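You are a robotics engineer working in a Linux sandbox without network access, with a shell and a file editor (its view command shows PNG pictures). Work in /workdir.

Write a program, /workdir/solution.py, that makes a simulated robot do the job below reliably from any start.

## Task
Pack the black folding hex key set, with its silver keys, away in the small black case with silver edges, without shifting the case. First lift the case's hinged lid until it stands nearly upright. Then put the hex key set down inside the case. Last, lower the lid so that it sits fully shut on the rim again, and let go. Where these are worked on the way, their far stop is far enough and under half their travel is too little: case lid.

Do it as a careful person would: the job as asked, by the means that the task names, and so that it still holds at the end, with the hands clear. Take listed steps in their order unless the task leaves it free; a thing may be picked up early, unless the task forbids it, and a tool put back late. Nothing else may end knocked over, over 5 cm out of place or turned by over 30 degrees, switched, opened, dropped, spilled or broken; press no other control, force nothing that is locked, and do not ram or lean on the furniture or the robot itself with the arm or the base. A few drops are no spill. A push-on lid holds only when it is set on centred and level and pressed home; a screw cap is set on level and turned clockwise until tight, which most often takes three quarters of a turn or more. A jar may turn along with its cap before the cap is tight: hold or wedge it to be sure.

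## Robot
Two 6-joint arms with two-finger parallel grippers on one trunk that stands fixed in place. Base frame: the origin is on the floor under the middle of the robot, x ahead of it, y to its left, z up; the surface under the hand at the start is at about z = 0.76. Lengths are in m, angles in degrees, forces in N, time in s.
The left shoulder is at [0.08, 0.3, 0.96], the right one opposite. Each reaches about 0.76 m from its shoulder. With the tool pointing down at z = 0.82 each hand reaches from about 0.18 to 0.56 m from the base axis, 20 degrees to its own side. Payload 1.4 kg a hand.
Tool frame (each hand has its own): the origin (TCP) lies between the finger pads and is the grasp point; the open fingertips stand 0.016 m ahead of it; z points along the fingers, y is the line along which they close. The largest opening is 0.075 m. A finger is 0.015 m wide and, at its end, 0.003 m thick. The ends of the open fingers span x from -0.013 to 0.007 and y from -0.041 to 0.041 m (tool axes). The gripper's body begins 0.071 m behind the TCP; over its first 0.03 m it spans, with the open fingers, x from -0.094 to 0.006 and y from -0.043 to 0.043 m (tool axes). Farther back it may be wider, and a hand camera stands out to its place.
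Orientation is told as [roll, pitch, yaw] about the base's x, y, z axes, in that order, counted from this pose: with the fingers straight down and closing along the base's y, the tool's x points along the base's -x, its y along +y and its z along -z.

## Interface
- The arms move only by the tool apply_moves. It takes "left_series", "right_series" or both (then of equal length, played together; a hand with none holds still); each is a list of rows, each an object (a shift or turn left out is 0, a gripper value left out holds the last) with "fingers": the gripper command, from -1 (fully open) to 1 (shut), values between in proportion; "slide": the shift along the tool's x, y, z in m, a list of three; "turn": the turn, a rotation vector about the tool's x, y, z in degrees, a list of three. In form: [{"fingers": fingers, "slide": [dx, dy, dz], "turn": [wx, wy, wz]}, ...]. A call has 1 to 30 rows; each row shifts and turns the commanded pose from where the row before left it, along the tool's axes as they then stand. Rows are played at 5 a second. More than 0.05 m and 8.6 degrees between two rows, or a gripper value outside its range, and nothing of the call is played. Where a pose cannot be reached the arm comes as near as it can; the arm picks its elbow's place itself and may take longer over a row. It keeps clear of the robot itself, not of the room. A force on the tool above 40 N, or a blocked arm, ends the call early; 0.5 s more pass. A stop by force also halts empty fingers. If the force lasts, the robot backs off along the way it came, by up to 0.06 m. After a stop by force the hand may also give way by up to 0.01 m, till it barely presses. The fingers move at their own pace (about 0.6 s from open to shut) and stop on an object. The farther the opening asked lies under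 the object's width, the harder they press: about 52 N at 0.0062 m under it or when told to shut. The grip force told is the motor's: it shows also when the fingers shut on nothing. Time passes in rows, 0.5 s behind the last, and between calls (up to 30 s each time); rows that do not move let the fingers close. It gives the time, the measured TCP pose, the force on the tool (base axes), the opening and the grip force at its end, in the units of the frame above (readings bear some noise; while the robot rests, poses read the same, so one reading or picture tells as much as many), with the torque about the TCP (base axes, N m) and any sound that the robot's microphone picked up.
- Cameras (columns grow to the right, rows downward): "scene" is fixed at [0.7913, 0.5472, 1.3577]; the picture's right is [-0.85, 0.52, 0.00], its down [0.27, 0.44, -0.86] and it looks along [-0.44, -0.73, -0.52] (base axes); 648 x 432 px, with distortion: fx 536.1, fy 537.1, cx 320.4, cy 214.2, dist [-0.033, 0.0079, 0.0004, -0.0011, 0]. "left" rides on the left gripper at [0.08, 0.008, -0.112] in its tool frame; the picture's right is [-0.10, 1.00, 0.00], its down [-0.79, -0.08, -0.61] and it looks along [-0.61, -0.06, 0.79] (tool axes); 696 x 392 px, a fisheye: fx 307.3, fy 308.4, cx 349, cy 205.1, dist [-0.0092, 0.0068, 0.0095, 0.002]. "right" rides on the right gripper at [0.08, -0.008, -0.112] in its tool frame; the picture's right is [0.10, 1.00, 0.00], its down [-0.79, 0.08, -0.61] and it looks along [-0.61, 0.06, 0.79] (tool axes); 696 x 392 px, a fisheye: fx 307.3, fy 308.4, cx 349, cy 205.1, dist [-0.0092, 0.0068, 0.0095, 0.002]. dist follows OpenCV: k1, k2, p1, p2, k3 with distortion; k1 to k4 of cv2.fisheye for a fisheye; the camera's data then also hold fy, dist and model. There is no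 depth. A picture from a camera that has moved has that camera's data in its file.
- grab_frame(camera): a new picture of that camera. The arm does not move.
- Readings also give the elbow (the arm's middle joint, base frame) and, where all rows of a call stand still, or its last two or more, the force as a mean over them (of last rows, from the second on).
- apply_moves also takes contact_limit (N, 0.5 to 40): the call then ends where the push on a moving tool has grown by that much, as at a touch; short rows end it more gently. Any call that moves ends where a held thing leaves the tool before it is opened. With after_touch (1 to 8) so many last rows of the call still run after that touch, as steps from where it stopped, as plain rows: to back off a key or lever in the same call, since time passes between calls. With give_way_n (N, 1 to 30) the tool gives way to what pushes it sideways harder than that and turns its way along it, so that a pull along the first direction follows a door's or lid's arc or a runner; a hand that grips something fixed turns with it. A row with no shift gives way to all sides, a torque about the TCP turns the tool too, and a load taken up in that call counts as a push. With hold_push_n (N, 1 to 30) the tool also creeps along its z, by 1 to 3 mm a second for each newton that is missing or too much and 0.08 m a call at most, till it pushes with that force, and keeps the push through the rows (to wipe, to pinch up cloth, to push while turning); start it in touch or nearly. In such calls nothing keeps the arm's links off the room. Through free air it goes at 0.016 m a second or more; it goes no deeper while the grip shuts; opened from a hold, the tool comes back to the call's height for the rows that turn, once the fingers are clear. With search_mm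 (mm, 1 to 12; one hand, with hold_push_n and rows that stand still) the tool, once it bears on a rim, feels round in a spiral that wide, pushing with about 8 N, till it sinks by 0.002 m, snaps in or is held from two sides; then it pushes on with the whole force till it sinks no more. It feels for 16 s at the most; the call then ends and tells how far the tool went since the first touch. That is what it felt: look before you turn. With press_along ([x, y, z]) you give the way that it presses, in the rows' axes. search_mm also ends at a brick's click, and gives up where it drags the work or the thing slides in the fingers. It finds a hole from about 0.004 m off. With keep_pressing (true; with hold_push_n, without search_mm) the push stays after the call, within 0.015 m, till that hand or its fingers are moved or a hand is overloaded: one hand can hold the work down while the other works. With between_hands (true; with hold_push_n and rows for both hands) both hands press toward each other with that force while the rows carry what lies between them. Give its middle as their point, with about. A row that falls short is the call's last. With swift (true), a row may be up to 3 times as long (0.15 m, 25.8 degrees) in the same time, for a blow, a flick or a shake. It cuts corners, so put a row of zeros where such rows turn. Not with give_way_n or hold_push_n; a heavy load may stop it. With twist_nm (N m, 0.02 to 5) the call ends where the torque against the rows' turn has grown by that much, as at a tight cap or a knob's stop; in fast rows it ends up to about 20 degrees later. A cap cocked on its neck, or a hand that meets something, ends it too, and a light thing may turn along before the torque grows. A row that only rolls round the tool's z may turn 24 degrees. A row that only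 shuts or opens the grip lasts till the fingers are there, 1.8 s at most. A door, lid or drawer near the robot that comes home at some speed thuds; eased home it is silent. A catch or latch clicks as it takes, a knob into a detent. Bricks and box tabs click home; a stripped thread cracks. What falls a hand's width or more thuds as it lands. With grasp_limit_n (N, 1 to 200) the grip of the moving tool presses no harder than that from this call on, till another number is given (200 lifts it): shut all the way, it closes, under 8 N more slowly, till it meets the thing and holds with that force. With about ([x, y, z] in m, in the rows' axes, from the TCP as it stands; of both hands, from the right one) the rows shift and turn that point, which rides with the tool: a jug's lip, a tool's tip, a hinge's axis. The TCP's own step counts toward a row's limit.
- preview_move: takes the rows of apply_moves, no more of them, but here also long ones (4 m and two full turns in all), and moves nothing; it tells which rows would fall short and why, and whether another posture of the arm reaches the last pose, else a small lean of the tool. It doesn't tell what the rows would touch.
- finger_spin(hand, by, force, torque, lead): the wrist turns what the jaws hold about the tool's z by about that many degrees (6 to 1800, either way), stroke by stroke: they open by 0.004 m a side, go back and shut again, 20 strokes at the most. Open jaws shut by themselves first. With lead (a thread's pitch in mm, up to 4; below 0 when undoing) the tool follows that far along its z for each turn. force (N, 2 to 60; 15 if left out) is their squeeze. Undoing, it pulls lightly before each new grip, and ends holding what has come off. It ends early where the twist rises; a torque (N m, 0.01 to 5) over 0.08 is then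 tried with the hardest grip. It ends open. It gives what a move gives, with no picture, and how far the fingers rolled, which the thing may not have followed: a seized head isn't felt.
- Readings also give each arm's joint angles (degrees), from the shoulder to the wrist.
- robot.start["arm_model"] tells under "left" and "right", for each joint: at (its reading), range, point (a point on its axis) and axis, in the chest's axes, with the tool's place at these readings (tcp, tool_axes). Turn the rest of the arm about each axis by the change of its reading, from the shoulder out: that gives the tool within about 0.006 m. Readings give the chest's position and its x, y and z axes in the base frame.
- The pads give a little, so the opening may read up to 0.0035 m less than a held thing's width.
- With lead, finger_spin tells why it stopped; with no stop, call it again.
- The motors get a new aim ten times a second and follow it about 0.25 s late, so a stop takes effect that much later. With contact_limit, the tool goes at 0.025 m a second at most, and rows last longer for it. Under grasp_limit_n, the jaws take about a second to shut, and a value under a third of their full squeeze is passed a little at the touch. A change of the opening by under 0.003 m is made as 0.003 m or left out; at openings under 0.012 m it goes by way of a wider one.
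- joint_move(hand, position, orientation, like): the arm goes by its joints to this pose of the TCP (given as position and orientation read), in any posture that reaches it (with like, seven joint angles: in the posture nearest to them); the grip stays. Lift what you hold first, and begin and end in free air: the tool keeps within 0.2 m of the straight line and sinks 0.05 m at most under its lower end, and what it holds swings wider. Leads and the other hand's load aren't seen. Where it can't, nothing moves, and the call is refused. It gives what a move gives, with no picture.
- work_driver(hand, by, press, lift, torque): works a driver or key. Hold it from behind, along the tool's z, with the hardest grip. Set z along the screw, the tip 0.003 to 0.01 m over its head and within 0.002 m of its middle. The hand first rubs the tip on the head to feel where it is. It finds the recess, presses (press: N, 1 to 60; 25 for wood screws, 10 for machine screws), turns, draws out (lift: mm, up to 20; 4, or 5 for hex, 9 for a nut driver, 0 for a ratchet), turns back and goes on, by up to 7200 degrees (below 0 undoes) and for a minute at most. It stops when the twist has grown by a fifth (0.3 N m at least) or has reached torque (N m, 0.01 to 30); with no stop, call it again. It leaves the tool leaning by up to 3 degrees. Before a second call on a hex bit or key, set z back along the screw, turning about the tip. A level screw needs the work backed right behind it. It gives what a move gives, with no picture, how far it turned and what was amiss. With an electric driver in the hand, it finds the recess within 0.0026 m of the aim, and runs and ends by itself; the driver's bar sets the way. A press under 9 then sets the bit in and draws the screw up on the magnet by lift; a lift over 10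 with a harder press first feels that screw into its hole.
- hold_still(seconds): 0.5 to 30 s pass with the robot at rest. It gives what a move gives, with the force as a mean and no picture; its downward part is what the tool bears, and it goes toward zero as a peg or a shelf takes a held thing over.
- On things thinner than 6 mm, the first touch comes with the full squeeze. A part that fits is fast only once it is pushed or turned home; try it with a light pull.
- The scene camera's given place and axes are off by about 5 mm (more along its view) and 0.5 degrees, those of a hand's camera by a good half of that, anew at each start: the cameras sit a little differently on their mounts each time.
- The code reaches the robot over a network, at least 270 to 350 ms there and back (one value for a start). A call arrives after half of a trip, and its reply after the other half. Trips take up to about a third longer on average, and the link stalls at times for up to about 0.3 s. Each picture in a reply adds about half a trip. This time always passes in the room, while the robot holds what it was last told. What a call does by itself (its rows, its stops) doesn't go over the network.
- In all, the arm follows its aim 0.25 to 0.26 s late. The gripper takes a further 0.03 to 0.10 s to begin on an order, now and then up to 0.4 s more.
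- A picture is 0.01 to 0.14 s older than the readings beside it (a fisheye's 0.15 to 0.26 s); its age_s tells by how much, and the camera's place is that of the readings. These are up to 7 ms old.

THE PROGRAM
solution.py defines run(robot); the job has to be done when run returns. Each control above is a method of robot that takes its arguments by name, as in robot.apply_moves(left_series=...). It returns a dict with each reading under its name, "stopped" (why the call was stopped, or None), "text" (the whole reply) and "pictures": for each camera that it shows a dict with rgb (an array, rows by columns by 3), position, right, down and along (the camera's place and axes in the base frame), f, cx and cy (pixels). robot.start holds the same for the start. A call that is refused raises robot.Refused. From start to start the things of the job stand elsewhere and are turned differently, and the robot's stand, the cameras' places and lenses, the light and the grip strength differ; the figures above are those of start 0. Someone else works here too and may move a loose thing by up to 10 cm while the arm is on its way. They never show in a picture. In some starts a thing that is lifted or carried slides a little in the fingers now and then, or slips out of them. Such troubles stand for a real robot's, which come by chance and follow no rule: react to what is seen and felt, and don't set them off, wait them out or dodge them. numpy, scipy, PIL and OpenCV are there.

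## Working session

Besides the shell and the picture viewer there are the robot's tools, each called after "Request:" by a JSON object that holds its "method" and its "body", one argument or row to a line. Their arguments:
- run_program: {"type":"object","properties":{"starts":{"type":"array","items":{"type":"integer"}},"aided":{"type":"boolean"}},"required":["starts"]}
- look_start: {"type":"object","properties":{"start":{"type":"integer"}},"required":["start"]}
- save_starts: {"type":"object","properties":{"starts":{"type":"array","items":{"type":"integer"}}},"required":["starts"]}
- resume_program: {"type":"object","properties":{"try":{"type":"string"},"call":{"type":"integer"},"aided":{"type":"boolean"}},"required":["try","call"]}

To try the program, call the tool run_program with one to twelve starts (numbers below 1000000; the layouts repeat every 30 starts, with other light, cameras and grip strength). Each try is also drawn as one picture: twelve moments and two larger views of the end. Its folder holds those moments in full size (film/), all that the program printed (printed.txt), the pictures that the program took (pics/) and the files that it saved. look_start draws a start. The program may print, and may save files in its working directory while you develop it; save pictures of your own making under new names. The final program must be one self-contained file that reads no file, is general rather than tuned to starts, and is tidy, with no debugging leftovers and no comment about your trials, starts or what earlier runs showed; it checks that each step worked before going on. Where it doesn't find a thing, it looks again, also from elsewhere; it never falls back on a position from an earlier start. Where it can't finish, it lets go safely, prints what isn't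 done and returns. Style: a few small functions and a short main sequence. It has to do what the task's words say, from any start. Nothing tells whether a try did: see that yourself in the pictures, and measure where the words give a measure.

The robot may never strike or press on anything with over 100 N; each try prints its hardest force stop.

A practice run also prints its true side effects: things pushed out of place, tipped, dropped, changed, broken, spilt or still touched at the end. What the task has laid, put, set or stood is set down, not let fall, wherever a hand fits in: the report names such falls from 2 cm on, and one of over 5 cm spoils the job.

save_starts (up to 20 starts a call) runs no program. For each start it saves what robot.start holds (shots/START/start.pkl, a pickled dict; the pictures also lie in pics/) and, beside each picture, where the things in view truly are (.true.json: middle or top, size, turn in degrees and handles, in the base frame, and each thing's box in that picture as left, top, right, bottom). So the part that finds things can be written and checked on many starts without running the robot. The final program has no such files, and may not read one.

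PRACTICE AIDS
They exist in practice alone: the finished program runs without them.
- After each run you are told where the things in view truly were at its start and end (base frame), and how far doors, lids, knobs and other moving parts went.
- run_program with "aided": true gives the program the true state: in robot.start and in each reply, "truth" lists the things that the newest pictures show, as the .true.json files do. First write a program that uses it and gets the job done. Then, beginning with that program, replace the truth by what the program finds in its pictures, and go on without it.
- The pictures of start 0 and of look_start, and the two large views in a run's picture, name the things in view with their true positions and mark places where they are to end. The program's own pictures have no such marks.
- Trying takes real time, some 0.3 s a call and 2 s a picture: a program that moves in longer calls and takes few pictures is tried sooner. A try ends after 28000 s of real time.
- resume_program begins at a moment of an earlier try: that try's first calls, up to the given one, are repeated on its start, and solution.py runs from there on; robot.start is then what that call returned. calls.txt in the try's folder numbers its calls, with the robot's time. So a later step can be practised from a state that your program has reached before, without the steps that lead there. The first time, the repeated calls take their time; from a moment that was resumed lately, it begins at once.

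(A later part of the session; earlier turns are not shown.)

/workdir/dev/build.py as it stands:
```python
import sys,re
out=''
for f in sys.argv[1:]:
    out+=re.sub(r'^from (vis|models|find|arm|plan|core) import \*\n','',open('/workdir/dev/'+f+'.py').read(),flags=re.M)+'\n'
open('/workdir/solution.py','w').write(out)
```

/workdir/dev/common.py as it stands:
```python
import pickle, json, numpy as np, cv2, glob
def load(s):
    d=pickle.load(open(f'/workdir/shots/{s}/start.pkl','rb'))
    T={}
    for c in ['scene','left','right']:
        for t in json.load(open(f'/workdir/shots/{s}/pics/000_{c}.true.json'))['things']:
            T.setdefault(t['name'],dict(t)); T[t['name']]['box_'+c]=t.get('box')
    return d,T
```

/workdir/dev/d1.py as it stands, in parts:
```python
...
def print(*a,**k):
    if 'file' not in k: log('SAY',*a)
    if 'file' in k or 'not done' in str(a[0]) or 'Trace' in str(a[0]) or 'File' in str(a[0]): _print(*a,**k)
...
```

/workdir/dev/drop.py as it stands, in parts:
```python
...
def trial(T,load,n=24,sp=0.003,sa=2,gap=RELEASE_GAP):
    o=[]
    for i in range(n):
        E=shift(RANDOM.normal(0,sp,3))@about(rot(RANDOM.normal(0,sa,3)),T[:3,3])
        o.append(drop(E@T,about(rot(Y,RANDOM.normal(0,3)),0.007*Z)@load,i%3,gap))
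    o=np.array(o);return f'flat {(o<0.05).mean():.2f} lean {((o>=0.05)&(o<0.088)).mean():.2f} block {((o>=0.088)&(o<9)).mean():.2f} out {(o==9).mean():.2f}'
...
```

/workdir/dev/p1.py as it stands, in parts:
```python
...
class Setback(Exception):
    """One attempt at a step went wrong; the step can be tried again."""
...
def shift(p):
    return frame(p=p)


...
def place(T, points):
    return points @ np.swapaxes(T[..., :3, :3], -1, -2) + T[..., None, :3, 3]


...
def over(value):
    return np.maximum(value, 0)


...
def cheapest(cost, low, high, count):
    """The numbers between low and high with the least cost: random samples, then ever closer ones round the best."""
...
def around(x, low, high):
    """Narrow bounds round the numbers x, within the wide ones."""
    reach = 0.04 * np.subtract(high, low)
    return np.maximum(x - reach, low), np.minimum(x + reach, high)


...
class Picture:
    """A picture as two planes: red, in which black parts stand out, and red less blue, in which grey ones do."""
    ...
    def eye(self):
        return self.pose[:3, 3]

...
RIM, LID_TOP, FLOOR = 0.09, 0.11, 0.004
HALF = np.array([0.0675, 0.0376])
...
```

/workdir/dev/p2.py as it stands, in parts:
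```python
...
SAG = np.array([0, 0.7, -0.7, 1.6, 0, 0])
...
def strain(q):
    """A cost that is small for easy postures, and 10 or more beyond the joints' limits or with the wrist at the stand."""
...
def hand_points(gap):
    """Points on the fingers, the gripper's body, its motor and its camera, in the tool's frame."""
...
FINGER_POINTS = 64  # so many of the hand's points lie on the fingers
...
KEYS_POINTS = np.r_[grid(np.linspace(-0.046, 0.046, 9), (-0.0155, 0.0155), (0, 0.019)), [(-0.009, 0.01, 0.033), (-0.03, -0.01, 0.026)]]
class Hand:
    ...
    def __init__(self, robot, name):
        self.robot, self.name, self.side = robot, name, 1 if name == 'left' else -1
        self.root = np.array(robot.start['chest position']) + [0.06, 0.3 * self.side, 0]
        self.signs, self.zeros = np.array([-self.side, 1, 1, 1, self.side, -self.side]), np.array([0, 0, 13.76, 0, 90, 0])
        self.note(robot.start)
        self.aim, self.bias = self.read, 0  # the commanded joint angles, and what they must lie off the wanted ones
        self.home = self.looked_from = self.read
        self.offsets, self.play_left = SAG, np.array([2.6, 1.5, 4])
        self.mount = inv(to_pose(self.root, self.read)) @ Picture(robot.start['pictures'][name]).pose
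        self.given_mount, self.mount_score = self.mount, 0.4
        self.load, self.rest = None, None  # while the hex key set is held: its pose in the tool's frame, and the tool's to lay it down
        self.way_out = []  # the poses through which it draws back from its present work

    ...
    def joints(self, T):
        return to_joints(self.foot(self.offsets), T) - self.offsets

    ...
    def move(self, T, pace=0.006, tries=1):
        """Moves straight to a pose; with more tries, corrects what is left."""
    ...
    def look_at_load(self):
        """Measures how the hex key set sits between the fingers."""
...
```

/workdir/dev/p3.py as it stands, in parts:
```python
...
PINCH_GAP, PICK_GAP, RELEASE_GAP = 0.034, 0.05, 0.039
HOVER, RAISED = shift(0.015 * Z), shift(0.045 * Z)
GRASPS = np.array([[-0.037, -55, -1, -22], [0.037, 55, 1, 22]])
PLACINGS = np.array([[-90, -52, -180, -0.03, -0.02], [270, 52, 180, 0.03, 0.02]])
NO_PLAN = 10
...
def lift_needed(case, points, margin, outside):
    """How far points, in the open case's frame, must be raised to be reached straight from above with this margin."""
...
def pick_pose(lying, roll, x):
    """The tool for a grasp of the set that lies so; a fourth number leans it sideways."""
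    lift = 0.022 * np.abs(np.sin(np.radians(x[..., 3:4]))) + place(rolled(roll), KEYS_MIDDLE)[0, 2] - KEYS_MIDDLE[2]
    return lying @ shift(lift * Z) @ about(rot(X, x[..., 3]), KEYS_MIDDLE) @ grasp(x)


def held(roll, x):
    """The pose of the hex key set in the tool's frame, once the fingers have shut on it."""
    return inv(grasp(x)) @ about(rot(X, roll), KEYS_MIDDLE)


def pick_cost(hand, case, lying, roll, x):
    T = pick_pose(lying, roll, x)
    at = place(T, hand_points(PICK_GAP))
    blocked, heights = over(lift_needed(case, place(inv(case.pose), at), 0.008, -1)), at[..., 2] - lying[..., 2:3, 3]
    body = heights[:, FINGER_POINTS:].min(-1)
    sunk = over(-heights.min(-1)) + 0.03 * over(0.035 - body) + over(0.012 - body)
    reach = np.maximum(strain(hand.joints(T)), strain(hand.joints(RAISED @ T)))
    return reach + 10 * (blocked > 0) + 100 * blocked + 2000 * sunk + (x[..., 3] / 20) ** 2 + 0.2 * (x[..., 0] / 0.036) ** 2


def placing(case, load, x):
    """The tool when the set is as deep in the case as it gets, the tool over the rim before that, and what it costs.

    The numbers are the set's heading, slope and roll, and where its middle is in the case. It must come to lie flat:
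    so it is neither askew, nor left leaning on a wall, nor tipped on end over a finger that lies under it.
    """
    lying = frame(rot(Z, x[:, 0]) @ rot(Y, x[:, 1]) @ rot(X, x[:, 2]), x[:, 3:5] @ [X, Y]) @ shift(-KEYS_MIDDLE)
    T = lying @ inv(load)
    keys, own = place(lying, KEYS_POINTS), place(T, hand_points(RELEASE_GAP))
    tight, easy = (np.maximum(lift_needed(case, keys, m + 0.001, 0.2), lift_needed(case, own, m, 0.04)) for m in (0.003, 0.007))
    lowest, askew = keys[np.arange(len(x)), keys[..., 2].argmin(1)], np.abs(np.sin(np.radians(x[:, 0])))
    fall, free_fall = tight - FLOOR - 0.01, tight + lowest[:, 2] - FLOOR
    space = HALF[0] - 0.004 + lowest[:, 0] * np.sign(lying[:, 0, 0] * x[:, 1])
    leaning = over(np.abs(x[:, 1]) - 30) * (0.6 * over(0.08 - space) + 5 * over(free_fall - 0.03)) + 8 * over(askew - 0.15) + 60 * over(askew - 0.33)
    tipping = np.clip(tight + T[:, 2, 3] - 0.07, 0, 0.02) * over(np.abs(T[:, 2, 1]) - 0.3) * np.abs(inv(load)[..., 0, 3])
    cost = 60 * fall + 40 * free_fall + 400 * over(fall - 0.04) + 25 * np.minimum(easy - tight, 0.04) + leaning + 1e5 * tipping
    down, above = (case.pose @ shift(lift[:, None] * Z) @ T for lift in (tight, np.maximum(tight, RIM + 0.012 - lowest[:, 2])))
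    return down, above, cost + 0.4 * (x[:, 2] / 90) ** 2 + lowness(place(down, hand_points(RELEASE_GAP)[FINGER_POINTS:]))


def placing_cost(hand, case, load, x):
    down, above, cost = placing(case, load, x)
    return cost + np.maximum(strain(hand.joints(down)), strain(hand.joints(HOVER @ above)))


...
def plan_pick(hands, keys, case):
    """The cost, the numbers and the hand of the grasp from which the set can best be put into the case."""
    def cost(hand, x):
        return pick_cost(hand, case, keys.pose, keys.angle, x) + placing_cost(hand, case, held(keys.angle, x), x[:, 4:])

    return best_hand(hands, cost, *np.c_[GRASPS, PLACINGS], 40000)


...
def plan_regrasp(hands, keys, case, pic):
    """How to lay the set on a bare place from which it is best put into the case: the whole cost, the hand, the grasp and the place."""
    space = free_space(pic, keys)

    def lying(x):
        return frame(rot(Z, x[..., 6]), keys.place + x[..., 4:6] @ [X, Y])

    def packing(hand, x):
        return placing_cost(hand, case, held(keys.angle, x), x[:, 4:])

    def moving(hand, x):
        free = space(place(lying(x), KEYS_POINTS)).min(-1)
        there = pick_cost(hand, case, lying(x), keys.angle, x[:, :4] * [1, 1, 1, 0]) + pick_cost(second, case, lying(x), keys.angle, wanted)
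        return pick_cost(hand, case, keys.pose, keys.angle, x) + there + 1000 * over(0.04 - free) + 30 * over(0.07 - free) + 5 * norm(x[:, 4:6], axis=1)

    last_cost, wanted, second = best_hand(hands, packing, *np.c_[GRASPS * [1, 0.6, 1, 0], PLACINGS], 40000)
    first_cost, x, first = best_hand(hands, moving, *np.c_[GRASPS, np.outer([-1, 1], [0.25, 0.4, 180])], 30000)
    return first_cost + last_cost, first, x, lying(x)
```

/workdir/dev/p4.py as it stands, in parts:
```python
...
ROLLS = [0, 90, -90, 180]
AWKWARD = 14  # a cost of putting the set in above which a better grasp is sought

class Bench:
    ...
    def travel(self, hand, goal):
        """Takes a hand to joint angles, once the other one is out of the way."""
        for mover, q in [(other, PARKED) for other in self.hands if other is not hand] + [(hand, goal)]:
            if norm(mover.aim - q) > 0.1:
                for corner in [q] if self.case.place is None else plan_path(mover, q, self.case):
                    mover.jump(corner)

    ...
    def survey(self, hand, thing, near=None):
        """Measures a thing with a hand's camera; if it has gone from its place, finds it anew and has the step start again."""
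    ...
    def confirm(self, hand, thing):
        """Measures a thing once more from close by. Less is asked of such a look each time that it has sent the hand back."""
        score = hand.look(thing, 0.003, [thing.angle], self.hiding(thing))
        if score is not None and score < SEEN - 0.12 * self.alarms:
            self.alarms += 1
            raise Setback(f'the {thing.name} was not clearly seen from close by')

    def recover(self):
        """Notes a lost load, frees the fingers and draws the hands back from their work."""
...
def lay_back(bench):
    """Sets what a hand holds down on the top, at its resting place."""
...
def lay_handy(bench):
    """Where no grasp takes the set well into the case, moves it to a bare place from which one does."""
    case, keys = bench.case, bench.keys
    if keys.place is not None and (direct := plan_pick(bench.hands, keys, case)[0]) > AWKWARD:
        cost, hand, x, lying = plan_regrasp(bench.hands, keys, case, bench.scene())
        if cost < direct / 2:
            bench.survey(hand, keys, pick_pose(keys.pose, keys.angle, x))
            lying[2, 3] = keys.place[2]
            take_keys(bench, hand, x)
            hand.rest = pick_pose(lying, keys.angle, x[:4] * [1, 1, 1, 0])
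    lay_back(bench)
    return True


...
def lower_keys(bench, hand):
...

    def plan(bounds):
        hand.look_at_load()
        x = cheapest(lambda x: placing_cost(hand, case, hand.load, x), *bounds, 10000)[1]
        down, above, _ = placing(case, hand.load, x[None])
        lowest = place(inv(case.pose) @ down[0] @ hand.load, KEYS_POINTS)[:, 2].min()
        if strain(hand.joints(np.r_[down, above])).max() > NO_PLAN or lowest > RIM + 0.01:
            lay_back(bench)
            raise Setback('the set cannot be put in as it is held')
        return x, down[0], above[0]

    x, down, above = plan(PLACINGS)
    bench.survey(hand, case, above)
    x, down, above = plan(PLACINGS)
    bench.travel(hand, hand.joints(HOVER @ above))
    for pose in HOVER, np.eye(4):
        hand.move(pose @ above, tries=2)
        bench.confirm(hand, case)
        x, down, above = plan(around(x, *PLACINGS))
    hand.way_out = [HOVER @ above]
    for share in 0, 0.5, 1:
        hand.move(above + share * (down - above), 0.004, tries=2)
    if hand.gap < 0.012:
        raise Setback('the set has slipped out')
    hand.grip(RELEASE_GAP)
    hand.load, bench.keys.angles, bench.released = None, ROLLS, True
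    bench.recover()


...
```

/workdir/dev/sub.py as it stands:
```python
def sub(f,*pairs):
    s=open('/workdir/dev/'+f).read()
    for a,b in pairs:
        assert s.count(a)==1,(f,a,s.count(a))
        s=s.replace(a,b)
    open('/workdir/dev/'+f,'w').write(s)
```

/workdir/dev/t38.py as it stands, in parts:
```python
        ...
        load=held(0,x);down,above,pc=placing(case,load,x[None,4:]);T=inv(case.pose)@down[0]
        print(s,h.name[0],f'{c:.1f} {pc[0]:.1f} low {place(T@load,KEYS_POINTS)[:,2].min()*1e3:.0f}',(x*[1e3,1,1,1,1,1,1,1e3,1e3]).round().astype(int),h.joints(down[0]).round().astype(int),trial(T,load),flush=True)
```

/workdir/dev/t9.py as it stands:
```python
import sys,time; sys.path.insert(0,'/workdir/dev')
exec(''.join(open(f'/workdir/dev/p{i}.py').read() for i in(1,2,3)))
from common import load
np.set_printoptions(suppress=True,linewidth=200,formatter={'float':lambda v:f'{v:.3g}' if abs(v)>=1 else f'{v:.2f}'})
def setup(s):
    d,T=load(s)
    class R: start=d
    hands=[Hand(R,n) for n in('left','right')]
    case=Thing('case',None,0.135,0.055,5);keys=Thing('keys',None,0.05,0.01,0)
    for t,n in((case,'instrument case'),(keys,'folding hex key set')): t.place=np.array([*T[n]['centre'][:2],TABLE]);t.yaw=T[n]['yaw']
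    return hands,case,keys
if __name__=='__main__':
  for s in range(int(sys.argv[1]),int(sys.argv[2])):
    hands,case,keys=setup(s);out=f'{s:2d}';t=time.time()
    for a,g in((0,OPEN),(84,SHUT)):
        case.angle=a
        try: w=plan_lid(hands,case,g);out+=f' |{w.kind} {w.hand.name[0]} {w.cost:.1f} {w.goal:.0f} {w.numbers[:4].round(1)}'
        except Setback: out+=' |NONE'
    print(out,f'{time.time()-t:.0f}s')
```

```bash
cd /workdir/dev; export OMP_NUM_THREADS=1 OPENBLAS_NUM_THREADS=1; cat > t40.py <<'E'
from t9 import *
import pickle
D=pickle.load(open('drops1.pkl','rb'))+pickle.load(open('drops2.pkl','rb'))
x,T,load,k,top=(np.array([d[i] for d in D]) for i in range(5));L=T@load;K=place(L,KEYS_POINTS);n=np.arange(len(x))
lowest=K[n,K[...,2].argmin(1)];low=lowest[:,2];slope=np.abs(x[:,5]);askew=np.abs(np.sin(np.radians(x[:,4])));yz=np.abs(T[:,2,1])
space=HALF[0]-0.004+lowest[:,0]*np.sign(L[:,0,0]*x[:,5]);bad=top>=0.088;lean=top>0.05
up=L[:,2,2]
def tab(a,ae,b,be,m,v=bad,name=''):
    print(name,' '.join(f'{e:5.2f}' for e in be[:-1]))
    for i in range(len(ae)-1):
        r=[]
        for j in range(len(be)-1):
            s=m&(a>=ae[i])&(a<ae[i+1])&(b>=be[j])&(b<be[j+1]);r.append(f'{100*v[s].mean():5.0f}' if s.sum()>15 else '    .')
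        print(f'{ae[i]:7.3f}',*r)
if __name__=='__main__':
  LO=[0,.02,.04,.06,.08,.1,.12,.15]
  tab(low,LO,slope,[0,10,20,30,35,40,45,50,58],yz<0.15,name='slope, yz<.15')
  tab(low,LO,slope,[0,10,20,30,35,40,45,50,58],yz<0.15,lean,name='lean slope, yz<.15')
  tab(low,LO,yz,[0,.1,.2,.3,.4,.5,.7,1],slope<35,name='yz, slope<35')
  tab(low,LO,yz,[0,.1,.2,.3,.4,.5,.7,1],slope>35,name='yz, slope>35')
  tab(low,LO,askew,[0,.1,.2,.25,.3,.35,.45],(yz<.2)&(slope<35),name='askew, slope<35')
  tab(low,LO,askew,[0,.1,.2,.25,.3,.35,.45],(yz<.2)&(slope>35),name='askew, slope>35')
  tab(slope,[20,30,35,40,45,50,58],space,[.05,.07,.08,.09,.1,.11,.13],(yz<.2)&(low<.04),lean,name='lean space low')
  tab(slope,[20,30,35,40,45,50,58],space,[.05,.07,.08,.09,.1,.11,.13],(yz<.2)&(low>.06),name='block space high')
  tab(slope,[20,30,35,40,45,50,58],askew,[0,.1,.2,.25,.3,.35,.45],(yz<.2)&(low<.04)&(space>.08),lean,name='lean askew low')
E
python3 t40.py
```

```text
slope, yz<.15  0.00 10.00 20.00 30.00 35.00 40.00 45.00 50.00
  0.000     .     .     .     .     .     .     .     6
  0.020     .     .     .     .     .     0     0     7
  0.040     .     .     0     0     0     0     0     2
  0.060     0     0     0     0     0     0     0     3
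  0.080     0     0     0     0     1     0     1     3
  0.100     0     0     0     0     0     0     0     3
  0.120     0     0     0     0     0     0     0     3
lean slope, yz<.15  0.00 10.00 20.00 30.00 35.00 40.00 45.00 50.00
  0.000     .     .     .     .     .     .     .    56
  0.020     .     .     .     .     .    14    30    51
  0.040     .     .     0     8    17    19    29    43
  0.060     0     0     0     3    12    15    24    39
  0.080     1     0     0     3     7    13    24    38
  0.100     0     0     1     2     6    13    18    35
  0.120     0     0     0     1     3    10    15    34
yz, slope<35  0.00  0.10  0.20  0.30  0.40  0.50  0.70
  0.000     .     .     .     .     .     .     .
  0.020     .     0     0     0     .     .     .
  0.040     0     0     0     0     0     1    50
  0.060     0     0     0     0     0     2    54
  0.080     0     0     0     0     0     4    47
  0.100     0     0     0     1     3     8    56
  0.120     0     0     1     2     5    22    54
yz, slope>35  0.00  0.10  0.20  0.30  0.40  0.50  0.70
  0.000     .     3     5     8     .     .     .
  0.020     4     3     2     5    14    57     .
  0.040     2     2     3    12    28    73    88
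  0.060     2     1     5    11    24    69    84
  0.080     1     3     8    18    31    63    60
  0.100     1     3    13    27    40    59    62
  0.120     1     5    16    28    46    60    58
askew, slope<35  0.00  0.10  0.20  0.25  0.30  0.35
  0.000     .     .     .     .     .     .
  0.020     0     .     .     .     .     .
  0.040     0     0     0     .     .     .
  0.060     0     0     0     .     .     .
  0.080     0     0     0     0     .     .
  0.100     0     0     1     0     .     .
  0.120     0     0     0     1     0     .
askew, slope>35  0.00  0.10  0.20  0.25  0.30  0.35
  0.000     4     .     .     .     .     .
  0.020     2     4     6     0     .     .
  0.040     2     1     0     2     5     .
  0.060     1     1     3     1     0    11
  0.080     2     2     2     2     5     4
  0.100     2     2     2     3     1     6
  0.120     2     2     3     3     5    10
lean space low  0.05  0.07  0.08  0.09  0.10  0.11
 20.000     .     .     .     .     .     .
 30.000     .     .     .     .     .     .
 35.000     .     .     .     .     .     .
 40.000     .     .    14     .     .     .
 45.000     .    46    18     5     0     .
 50.000    87    69    34    12     .     .
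block space high  0.05  0.07  0.08  0.09  0.10  0.11
 20.000     .     .     1     0     0     0
 30.000     .     .     0     0     0     0
 35.000     .     0     0     0     0     0
 40.000     0     1     0     0     0     .
 45.000     3     1     0     0     0     .
 50.000    12     2     1     1     0     .
lean askew low  0.00  0.10  0.20  0.25  0.30  0.35
 20.000     .     .     .     .     .     .
 30.000     .     .     .     .     .     .
 35.000     .     .     .     .     .     .
 40.000     3     .     .     .     .     .
 45.000    13     0     .     .     .     .
 50.000    20    18    25     .     .     .
```

```bash
cd /workdir/dev; export OMP_NUM_THREADS=1 OPENBLAS_NUM_THREADS=1; cat > t41.py <<'E'
from t40 import *
LO=[0,.02,.04,.06,.08,.1,.12,.15]
u=yz*np.hypot(slope,20)
tab(low,LO,u,[0,3,6,8,10,12,15,20,25,50],slope<50,name='u')
m=(low>0.08)&(slope<52)
tab(slope,[0,10,20,25,30,35,40,45,52],yz,[0,.1,.2,.3,.4,.5,.6,.7,1],m,name='slope/yz high')
side=np.sign(-T[:,2,1]*T[:,1,1]*-1) # which way the lower finger's slope leads: + toward lid
slide=-Z+T[:,:3,1]*T[:,2:3,1];toward=slide[:,1]>0
for nm,mm in(('to lid',toward),('to front',~toward)): tab(x[:,8],[-.02,-.01,0,.01,.02],u,[0,3,6,8,10,12,15,20,25,50],m&mm,name=nm)
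g=np.abs(x[:,0]);tab(g,[0,.01,.02,.03,.04],u,[0,3,6,8,10,12,15,20,25,50],m,name='grasp')
tab(up,[-1,0,1],u,[0,3,6,8,10,12,15,20,25,50],m,name='upright')
fw=(L[:,:3,0]*T[:,:3,2]).sum(1)*np.sign(x[:,5]);tab(fw,[-1,-.4,0,.4,1],u,[0,3,6,8,10,12,15,20,25,50],m,name='low end forward')
tab(-T[:,2,2],[-.2,.2,.4,.6,.8,1],u,[0,3,6,8,10,12,15,20,25,50],m,name='tool down')
print((top[m]==9).mean(),bad[m].mean())
tab(slope,[30,35,38,41,44,47,50,53,58],space,[.05,.06,.07,.08,.09,.1,.11,.13],(yz<.2)&(low<.06),lean,name='lean space low')
E
python3 t41.py
```

```text
u  0.00  3.00  6.00  8.00 10.00 12.00 15.00 20.00 25.00
  0.000     .     .     .     .     .     .     .     .     .
  0.020     .     0     0     0     0     0     0     5    42
  0.040     0     0     0     0     0     0     1     6    73
  0.060     0     0     0     0     0     0     2    21    71
  0.080     0     0     0     0     1     1    10    31    60
  0.100     0     0     0     1     1     6    20    46    57
  0.120     0     0     1     2     5     9    22    49    55
slope/yz high  0.00  0.10  0.20  0.30  0.40  0.50  0.60  0.70
  0.000     0     0     0     0     0     0     3    48
 10.000     0     0     0     0     0     3    11    54
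 20.000     0     0     1     1     3    10    11    58
 25.000     0     0     2     2     4    21    32    55
 30.000     0     0     2     4    11    29    31    55
 35.000     0     0     3     7    18    32    45    58
 40.000     0     0     6    12    24    44    58    61
 45.000     0     2    12    26    39    57    65     .
to lid  0.00  3.00  6.00  8.00 10.00 12.00 15.00 20.00 25.00
 -0.020     0     0     0     0     0     .     0     .    57
 -0.010     0     0     0     0     1     2    10    29    45
  0.000     0     0     0     1     2     5    21    40    49
  0.010     0     0     .     .     .     .     .    55    59
to front  0.00  3.00  6.00  8.00 10.00 12.00 15.00 20.00 25.00
 -0.020     0     1     0     7    12     .    56     .    66
 -0.010     0     0     1     3     6    15    30    61    70
  0.000     0     0     0     2     5     9    20    60    68
  0.010     0     0     .     .     .     .     .    60    61
grasp  0.00  3.00  6.00  8.00 10.00 12.00 15.00 20.00 25.00
  0.000     0     0     1     3     6    12    26    52    63
  0.010     0     0     0     2     5    10    20    48    64
  0.020     0     0     1     3     5     5    20    43    50
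  0.030     0     0     0     1     2     6    18    42    56
upright  0.00  3.00  6.00  8.00 10.00 12.00 15.00 20.00 25.00
 -1.000     0     2     3     4     2     8    44    68    71
  0.000     0     0     0     2     4     7    18    39    51
low end forward  0.00  3.00  6.00  8.00 10.00 12.00 15.00 20.00 25.00
 -1.000     0     0     0     3     4     9    23    43    45
 -0.400     0     0     1     1     3     7    18    43    52
  0.000     0     0     0     2     3     7    19    41    58
  0.400     0     0     0     1     4     7    19    49    63
tool down  0.00  3.00  6.00  8.00 10.00 12.00 15.00 20.00 25.00
 -0.200     0     1     1     4     3    12    32    59    61
  0.200     0     0     0     3     6    14    23    38    55
  0.400     0     0     1     2     6     6    19    31    51
  0.600     0     0     1     1     2     5    16    32    53
  0.800     0     0     0     1     4     7    14    35    53
0.004873929303896731 0.10126673905175534
lean space low  0.05  0.06  0.07  0.08  0.09  0.10  0.11
 30.000     .     .     .    21     4     0     .
 35.000     .     .     .    43     .     .     .
 38.000     .     .     .    30     0     0     .
 41.000     .     .    45    22     0     0     .
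 44.000     .     .    61    12     3     0     .
 47.000     .    68    48    24     3     0     .
 50.000     .    71    69    30     7     .     .
 53.000    85    81    68    32     9     0     .
```

```bash
cd /workdir/dev; export OMP_NUM_THREADS=1 OPENBLAS_NUM_THREADS=1; python3 - <<'E'
from sub import sub
s=open('p3.py').read()
a=s.index("def pick_cost(");b=s.index("def placing(")
s=s[:a]+'''def grasp_cost(roll, x):
    """A cost for grasps that bring the fingers or the gripper's body too near the top."""
    heights = place(pick_pose(np.eye(4), roll, x), hand_points(PICK_GAP))[..., 2]
    body = heights[:, FINGER_POINTS:].min(-1)
    return 2000 * (over(-heights.min(-1)) + over(0.012 - body)) + 60 * over(0.035 - body) + (x[..., 3] / 20) ** 2 + 0.2 * (x[..., 0] / 0.036) ** 2


def pick_cost(hand, case, lying, roll, x):
    T = pick_pose(lying, roll, x)
    blocked = over(lift_needed(case, place(inv(case.pose) @ T, hand_points(PICK_GAP)), 0.008, -1))
    return np.maximum(strain(hand.joints(T)), strain(hand.joints(RAISED @ T))) + 10 * (blocked > 0) + 100 * blocked + grasp_cost(roll, x)


'''+s[b:]
a=s.index("    leaning = over(");b=s.index("    down, above = (case.pose")
s=s[:a]+'''    leaning = 200 * over(0.09 - space) + 8 * over(askew - 0.15) + 60 * over(askew - 0.33)
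    tumbling = 5 * over(np.abs(T[:, 2, 1]) * np.hypot(x[:, 1], 20) + 110 * free_fall - 21)
    cost = 60 * fall + 40 * free_fall + 200 * over(fall - 0.04) + 25 * np.minimum(easy - tight, 0.04) + leaning + tumbling
'''+s[b:]
open('p3.py','w').write(s)
sub('p3.py',("nor tipped on end over a finger that lies under it","nor sent tumbling by a finger that lies under it"),
("[[-90, -52, -180, -0.03, -0.02], [270, 52, 180, 0.03, 0.02]]","[[-90, -50, -180, -0.03, -0.02], [270, 50, 180, 0.03, 0.02]]"),
("        return placing_cost(hand, case, held(keys.angle, x), x[:, 4:])\n\n    def moving","        return grasp_cost(keys.angle, x) + placing_cost(hand, case, held(keys.angle, x), x[:, 4:])\n\n    def moving"),
("GRASPS * [1, 0.6, 1, 0]","GRASPS * [1, 0.8, 1, 0]"))
E
cat > t42.py <<'E'
from drop import *
from common import load as ld
for s in map(int,sys.argv[1:]):
    hands,case,keys=setup(s);case.angle=86
    for h in hands: h.offsets=SAG
    def rep(tag):
        c,x,h=plan_pick(hands,keys,case);load=held(0,x);down,above,pc=placing(case,load,x[None,4:]);T=inv(case.pose)@down[0]
        print(s,tag,h.name[0],f'{c:.1f} {pc[0]:.1f} low {place(T@load,KEYS_POINTS)[:,2].min()*1e3:.0f}',(x*[1e3,1,1,1,1,1,1,1e3,1e3]).round().astype(int),trial(T,load),flush=True);return c
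    if rep('')>12:
        c,h,x,lying=plan_regrasp(hands,keys,case,Picture(ld(s)[0]['pictures']['scene']));keys.place,keys.yaw=lying[:3,3],x[6];rep(f'   staged {c:.1f}')
E
time (python3 t42.py $(seq 0 14) > /tmp/a.txt & python3 t42.py $(seq 15 29) > /tmp/b.txt; wait); cat /tmp/a.txt /tmp/b.txt
```

```text
0  r 6.0 5.7 low 29 [ 36  36  -1  -7   2 -23  16  -3   1] flat 1.00 lean 0.00 block 0.00 out 0.00
1  l 5.0 4.3 low 13 [-29 -17   0  16   4  48  13  20   2] flat 0.96 lean 0.04 block 0.00 out 0.00
2  r 8.7 8.4 low 29 [ 37 -27   0   3  11 -36   9  -5   0] flat 1.00 lean 0.00 block 0.00 out 0.00
3  r 3.3 3.1 low 11 [ 36   9   1  -1 181 -48 -16   9   1] flat 0.96 lean 0.04 block 0.00 out 0.00
4  l 11.4 9.2 low 39 [ 37  -1   1 -22   4 -25  35   3   2] flat 0.71 lean 0.29 block 0.00 out 0.00
5  r 4.2 3.4 low 10 [-34  -7  -1  14 178  42 -14  -1   4] flat 0.88 lean 0.12 block 0.00 out 0.00
6  r 4.2 3.9 low 19 [-37 -30   0   2 174  28 -13   9   3] flat 0.67 lean 0.33 block 0.00 out 0.00
7  l 6.4 6.0 low 23 [-37  15  -1   8 184  41 -10  -4  -2] flat 0.88 lean 0.12 block 0.00 out 0.00
8  l 37.0 35.9 low 115 [ 35  31   0  -8  10  50 -11  30 -13] flat 0.96 lean 0.04 block 0.00 out 0.00
15  l 9.4 9.1 low 52 [-32 -36   0   1 178   5 -13   9   3] flat 1.00 lean 0.00 block 0.00 out 0.00
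16  l 3.6 3.2 low 13 [ 37   7   1   9  -1 -45  13 -12   0] flat 1.00 lean 0.00 block 0.00 out 0.00
17  l 16.2 15.3 low 66 [ 30 -33   0  11   9 -12  38   9  -4] flat 0.46 lean 0.54 block 0.00 out 0.00Traceback (most recent call last):
  File "/workdir/dev/t42.py", line 10, in <module>
    c,h,x,lying=plan_regrasp(hands,keys,case,Picture(ld(s)[0]['pictures']['scene']));keys.place,keys.yaw=lying[:3,3],x[6];rep(f'   staged {c:.1f}')
                ~~~~~~~~~~~~^^^^^^^^^^^^^^^^^^^^^^^^^^^^^^^^^^^^^^^^^^^^^^^^^^^^^^^^
  File "<string>", line 811, in plan_regrasp
  File "<string>", line 773, in best_hand
  File "<string>", line 773, in <genexpr>
  File "<string>", line 74, in cheapest
  File "<string>", line 773, in <lambda>
  File "<string>", line 807, in moving
  File "<string>", line 743, in pick_cost
  File "<string>", line 736, in grasp_cost
IndexError: too many indices for array: array is 1-dimensional, but 2 were indexed
Traceback (most recent call last):
  File "/workdir/dev/t42.py", line 10, in <module>
    c,h,x,lying=plan_regrasp(hands,keys,case,Picture(ld(s)[0]['pictures']['scene']));keys.place,keys.yaw=lying[:3,3],x[6];rep(f'   staged {c:.1f}')
                ~~~~~~~~~~~~^^^^^^^^^^^^^^^^^^^^^^^^^^^^^^^^^^^^^^^^^^^^^^^^^^^^^^^^
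  File "<string>", line 811, in plan_regrasp
  File "<string>", line 773, in best_hand
  File "<string>", line 773, in <genexpr>
  File "<string>", line 74, in cheapest
  File "<string>", line 773, in <lambda>
  File "<string>", line 807, in moving
  File "<string>", line 743, in pick_cost
  File "<string>", line 736, in grasp_cost
IndexError: too many indices for array: array is 1-dimensional, but 2 were indexed

real	0m39.394s
user	0m52.249s
sys	0m0.253s
```

```bash
cd /workdir/dev; export OMP_NUM_THREADS=1 OPENBLAS_NUM_THREADS=1; python3 - <<'E'
from sub import sub
sub('p3.py',("heights[:, FINGER_POINTS:]","heights[..., FINGER_POINTS:]"))
E
time (python3 t42.py $(seq 8 14) 17 18 19 > /tmp/a.txt & python3 t42.py $(seq 20 29) > /tmp/b.txt; wait); cat /tmp/a.txt /tmp/b.txt
```

```text
8  l 33.9 32.7 low 106 [-37  25  -1 -16  18  50 -16  21  -3] flat 0.75 lean 0.00 block 0.25 out 0.00
8    staged 35.3 l 35.7 34.8 low 114 [-36  38  -1   3  17  50 -12  15 -11] flat 0.83 lean 0.12 block 0.04 out 0.00
9  l 46.8 44.7 low 143 [ -4 -39   0  12 200 -49  10  21  -5] flat 0.96 lean 0.04 block 0.00 out 0.00
9    staged 10.7 r 10.1 9.6 low 31 [-37  16  -1   8 184  46  -3  -5 -10] flat 0.83 lean 0.17 block 0.00 out 0.00
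10  r 11.0 10.2 low 33 [-37   5   0  11 171  50  -7  -9 -11] flat 0.92 lean 0.08 block 0.00 out 0.00
11  l 11.6 10.4 low 35 [ 22 -20   1 -19 172 -44 -14  12  -1] flat 1.00 lean 0.00 block 0.00 out 0.00
12  r 4.7 4.3 low 19 [-34 -10  -1   9   1  34  10  -2  -1] flat 0.88 lean 0.12 block 0.00 out 0.00
13  l 9.2 8.6 low 38 [ 34 -31   1  -5   7 -23   8   6   0] flat 1.00 lean 0.00 block 0.00 out 0.00
14  l 9.1 8.5 low 45 [-31 -36   0   6  -9   9  23   3  -1] flat 1.00 lean 0.00 block 0.00 out 0.00
17  l 12.4 10.4 low 28 [-36  16  -1  15 189  46 -31   0   0] flat 0.33 lean 0.67 block 0.00 out 0.00
17    staged 55.1 r 11.9 10.7 low 33 [-36  24  -1  -5  -7  39  27  13  -2] flat 1.00 lean 0.00 block 0.00 out 0.00
18  r 10.1 9.2 low 44 [-32  30   0  13 188  22  -9  -4  -3] flat 1.00 lean 0.00 block 0.00 out 0.00
19  r 6.2 5.7 low 25 [ 37 -18   1  11   6 -31   9  -1   0] flat 1.00 lean 0.00 block 0.00 out 0.00
20  r 21.9 21.4 low 78 [-22 -37   0  -5  -6 -32   4 -24 -10] flat 1.00 lean 0.00 block 0.00 out 0.00
20    staged 22.8 r 21.7 20.8 low 77 [ 30  40  -1  -4 180  28   1 -21  -7] flat 1.00 lean 0.00 block 0.00 out 0.00
21  r 4.4 4.0 low 19 [ 33  35   0   7  -6 -31  12   6   3] flat 0.96 lean 0.04 block 0.00 out 0.00
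22  r 6.0 5.5 low 31 [-21 -18   1 -12 176  19 -15  -6   5] flat 1.00 lean 0.00 block 0.00 out 0.00
23  l 38.5 36.5 low 116 [ 35 -39   1 -13 -19 -49 -13 -26   0] flat 0.96 lean 0.04 block 0.00 out 0.00
23    staged 25.9 r 26.0 25.2 low 87 [ 33  33   0  -1 168  38   0 -21 -20] flat 0.88 lean 0.00 block 0.12 out 0.00
24  l 9.8 8.3 low 37 [ 34  44  -1   3  11 -18  30 -10   1] flat 1.00 lean 0.00 block 0.00 out 0.00
25  r 24.8 24.0 low 81 [ 19  36  -1   9 168  37   0 -25 -19] flat 0.92 lean 0.04 block 0.04 out 0.00
25    staged 22.4 r 24.2 23.4 low 94 [-35 -29   0   4   8 -14 -28 -24  -8] flat 0.25 lean 0.38 block 0.38 out 0.00
26  l 5.0 4.0 low 13 [ 32   1   0  18 181 -44 -14   3   4] flat 0.96 lean 0.04 block 0.00 out 0.00
27  l 7.1 6.8 low 22 [-37  16  -1   2  -7  50   7  13  -5] flat 1.00 lean 0.00 block 0.00 out 0.00
28  l 32.8 28.6 low 96 [  1 -45   1  22  -9 -40   0 -21 -16] flat 1.00 lean 0.00 block 0.00 out 0.00
28    staged 16.5 r 7.9 7.2 low 21 [ 34 -15   1   6   8 -50   4 -19  -4] flat 1.00 lean 0.00 block 0.00 out 0.00
29  r 4.0 3.8 low 15 [-29 -38   1   0   6  36  11  12   1] flat 1.00 lean 0.00 block 0.00 out 0.00
real	1m20.154s
user	2m28.073s
sys	0m0.326s
```

```bash
cd /workdir/dev; export OMP_NUM_THREADS=1 OPENBLAS_NUM_THREADS=1; python3 - <<'E'
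from sub import sub
sub('p3.py',("""    tight, easy = (np.maximum(lift_needed(case, keys, m + 0.001, 0.2), lift_needed(case, own, m, 0.04)) for m in (0.003, 0.007))
""","""    alone = np.array([lift_needed(case, keys, margin, 0.2) for margin in (0.004, 0.008)])
    tight, easy = np.maximum(alone, [lift_needed(case, own, margin, 0.04) for margin in (0.003, 0.007)])
"""),
("""    cost = 60 * fall + 40 * free_fall + 200 * over(fall - 0.04) + 25 * np.minimum(easy - tight, 0.04) + leaning + tumbling
""","""    grazing = [200, 40] @ np.minimum(alone + lowest[:, 2] - FLOOR, 0.09) + 25 * np.minimum(easy - tight, 0.04)
    cost = 60 * fall + 40 * free_fall + 200 * over(fall - 0.04) + leaning + tumbling + grazing
"""),
("so it is neither askew, nor left leaning on a wall, nor sent tumbling by a finger that lies under it","so it is not left leaning on a wall, and neither the rim nor a finger that lies under it sends it tumbling"))
E
time (python3 t42.py 8 8 9 10 11 14 17 18 4 2 20 > /tmp/a.txt & python3 t42.py 20 23 23 25 25 28 24 > /tmp/b.txt; wait); cat /tmp/a.txt /tmp/b.txt
```

```text
8  l 34.8 33.4 low 112 [-37  35   0 -18  10  50 -15  13   0] flat 0.83 lean 0.04 block 0.12 out 0.00
8    staged 35.8 l 36.8 34.5 low 115 [-34  38  -1 -20  10  48 -13   6   1] flat 0.83 lean 0.17 block 0.00 out 0.00
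8  l 36.9 35.7 low 114 [-35  37  -1 -13  12  49 -15  14  -5] flat 0.83 lean 0.08 block 0.08 out 0.00
8    staged 37.1 l 36.6 34.6 low 111 [-37 -36  -1 -13 188  50 165 -11   2] flat 0.96 lean 0.04 block 0.00 out 0.00
9  l 46.8 43.2 low 125 [ 29 -44   1  16 199 -50  12  17   0] flat 1.00 lean 0.00 block 0.00 out 0.00
9    staged 9.6 r 9.6 9.0 low 32 [-37  24   0   8 184  42  -7 -13  -6] flat 1.00 lean 0.00 block 0.00 out 0.00
10  r 10.8 10.0 low 38 [ 31 -32   0  14   5 -32   4  -9  -4] flat 1.00 lean 0.00 block 0.00 out 0.00
11  l 10.1 9.4 low 30 [ 31 -17   1 -12 173 -46 -17   6  -3] flat 0.96 lean 0.04 block 0.00 out 0.00
14  l 10.2 9.7 low 51 [-32 -28   1  -4  -5   7  24  -7   1] flat 1.00 lean 0.00 block 0.00 out 0.00
17  l 12.6 10.9 low 25 [-37  12   0  16 191  47 -32   2  -1] flat 0.38 lean 0.62 block 0.00 out 0.00
17    staged 54.7 r 11.9 10.9 low 33 [ 26 -14   0  15 175 -50 -27  13  -1] flat 0.92 lean 0.04 block 0.04 out 0.00
18  r 9.5 8.9 low 36 [-26  25  -1  13 186  28 -10  -3   2] flat 1.00 lean 0.00 block 0.00 out 0.00
4  l 11.1 9.1 low 38 [-36  -5   0 -18 186  25 -36  -1   0] flat 0.96 lean 0.04 block 0.00 out 0.00
2  r 7.3 6.3 low 20 [ 35 -14   1 -15   6 -50  10  -9  -1] flat 0.96 lean 0.04 block 0.00 out 0.00
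20  r 23.4 20.9 low 81 [-36 -45   0   5   0 -22   1  -8  -6] flat 1.00 lean 0.00 block 0.00 out 0.00
20    staged 25.1 r 25.7 23.7 low 86 [ 33  42  -1  -7 183  28   0  -6  -3] flat 1.00 lean 0.00 block 0.00 out 0.00
20  r 24.2 22.1 low 82 [-34 -44   0   1  -1 -25   4  -9  -3] flat 1.00 lean 0.00 block 0.00 out 0.00
20    staged 24.8 r 26.3 25.7 low 84 [  7 -35   0   6   3 -48   0 -16  -8] flat 1.00 lean 0.00 block 0.00 out 0.00
23  l 40.8 38.7 low 109 [ 37 -31   1 -16 -19 -50 -16 -14  -2] flat 0.92 lean 0.08 block 0.00 out 0.00
23    staged 32.8 r 31.0 29.9 low 101 [-36 -35   0   5   1 -39  -4 -13  -4] flat 1.00 lean 0.00 block 0.00 out 0.00
23  l 41.6 39.7 low 111 [ 36 -33   1 -15 -19 -50 -15  -9  -2] flat 0.71 lean 0.25 block 0.04 out 0.00
23    staged 32.5 r 31.2 29.0 low 81 [  35   40    0    3  176  -49 -170   -9   -4] flat 0.46 lean 0.54 block 0.00 out 0.00
25  r 31.6 30.5 low 104 [-37  31  -1  12 171  50  -2 -16   1] flat 1.00 lean 0.00 block 0.00 out 0.00
25    staged 32.5 r 32.3 31.8 low 110 [-36  35   0   2 172  44   4  -4  -2] flat 0.96 lean 0.04 block 0.00 out 0.00
25  r 31.8 31.0 low 106 [-37  34  -1  11 172  49   1  -9  -4] flat 0.96 lean 0.04 block 0.00 out 0.00
25    staged 30.9 r 31.4 28.8 low 83 [  32   40    0    4  180  -50 -179   -8   -9] flat 0.58 lean 0.42 block 0.00 out 0.00
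28  l 37.1 32.7 low 94 [ -37  -36    0   21    7   47 -163   -8   -5] flat 0.71 lean 0.29 block 0.00 out 0.00
28    staged 15.4 r 9.2 8.2 low 26 [ 34 -17   1  10   0 -49  12 -13  -4] flat 1.00 lean 0.00 block 0.00 out 0.00
24  l 9.5 8.3 low 47 [37 41  0 -7 -1 -9 13  0  2] flat 1.00 lean 0.00 block 0.00 out 0.00
real	1m48.936s
user	3m17.386s
sys	0m0.434s
```

```bash
cd /workdir/dev; export OMP_NUM_THREADS=1 OPENBLAS_NUM_THREADS=1; python3 - <<'E'
from sub import sub
sub('p3.py',("strain(hand.joints(HOVER @ above)))","strain(hand.joints(RAISED @ above)))"),("HOVER, RAISED = shift(0.015 * Z), shift(0.045 * Z)","RAISED = shift(0.04 * Z)"))
s=open('p4.py').read()
a=s.index("    def plan(bounds):");b=s.index("    for share in 0, 0.5, 1:")
s=s[:a]+'''    def plan(bounds):
        hand.look_at_load()
        cost, x = cheapest(lambda x: placing_cost(hand, case, hand.load, x), *bounds, 10000)
        down, above, _ = placing(case, hand.load, x[None])
        if cost > HOPELESS or strain(hand.joints(np.r_[down, above])).max() > NO_PLAN:
            bench.recover()
            lay_back(bench)
            raise Setback('the set cannot be put in as it is held')
        return x, down[0], above[0]

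    x, down, above = plan(PLACINGS)
    bench.survey(hand, case, above)
    x, down, above = plan(PLACINGS)
    bench.travel(hand, hand.joints(RAISED @ above))
    for height in 0.035, 0.015, 0:
        hand.way_out = [RAISED @ above]
        hand.move(shift(height * Z) @ above, tries=2)
        bench.confirm(hand, case)
        x, down, above = plan(around(x, *PLACINGS))
    hand.way_out = [RAISED @ above, above]
'''+s[b:]
open('p4.py','w').write(s)
sub('p4.py',("AWKWARD = 14  # a cost of putting the set in above which a better grasp is sought","AWKWARD, HOPELESS = 16, 65  # costs of putting the set in: a better grasp is sought above the first, and needed above the second"),("cost < direct / 2","cost < 0.6 * direct"))
E
python3 build.py p1 p2 p3 p4 d1; cat sl.py
```

```text
# stroke summary of a log
import sys,re,numpy as np
for f in sys.argv[1:]:
    print('==',f);L=open(f+'/log.txt').read().split('\n');cur=None;rows=[]
    def st(l):
        m=re.search(r'lid (\S+) case \[(.*?)\] y(\S+)',l)
        return m and (float(m[1]),np.array(m[2].split(),float),float(m[3]))
    def flush():
        global cur
        if cur and cur['s']:
            s=cur['s'];a,b=s[0],s[-1]
            print(f" {cur['n']} {cur['p']} {a[0]:.0f}->{b[0]:.0f} d{(b[1]-a[1])[:2].round()} y{b[2]-a[2]:.0f} z{max(x[1][2] for x in s):.0f}",' '.join(cur['e']))
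        cur=None
    for l in L:
        m=re.match(r'\[(\d+)\] plan (\w+) (\w)\w+ (\S+) (\S+) \[(.*)\]',l)
        if m:
            if cur and len(cur['s'])>2: flush()
            v=m[6].split();cur=dict(n=m[1],p=f"{m[2]} {m[3]} p{float(v[1]):.0f} g{float(m[5]):.0f}",s=[],e=[])
        elif re.match(r'\[\d+\] (CYCLE|end|Trace|search hex|pickplan)',l):
            flush()
            if 'CYCLE' in l: print(l[:24])
            elif 'end' in l or 'Trace' in l: print(l[:200])
        elif cur:
            s=st(l)
            if s: cur['s'].append(s)
            if 'SAY' in l: cur['e'].append('['+re.sub(r'stopped in row \d+ \(\w+ hand\): |; the comm.*','',l.split(': ',1)[1])[:40]+']')
    flush()
```

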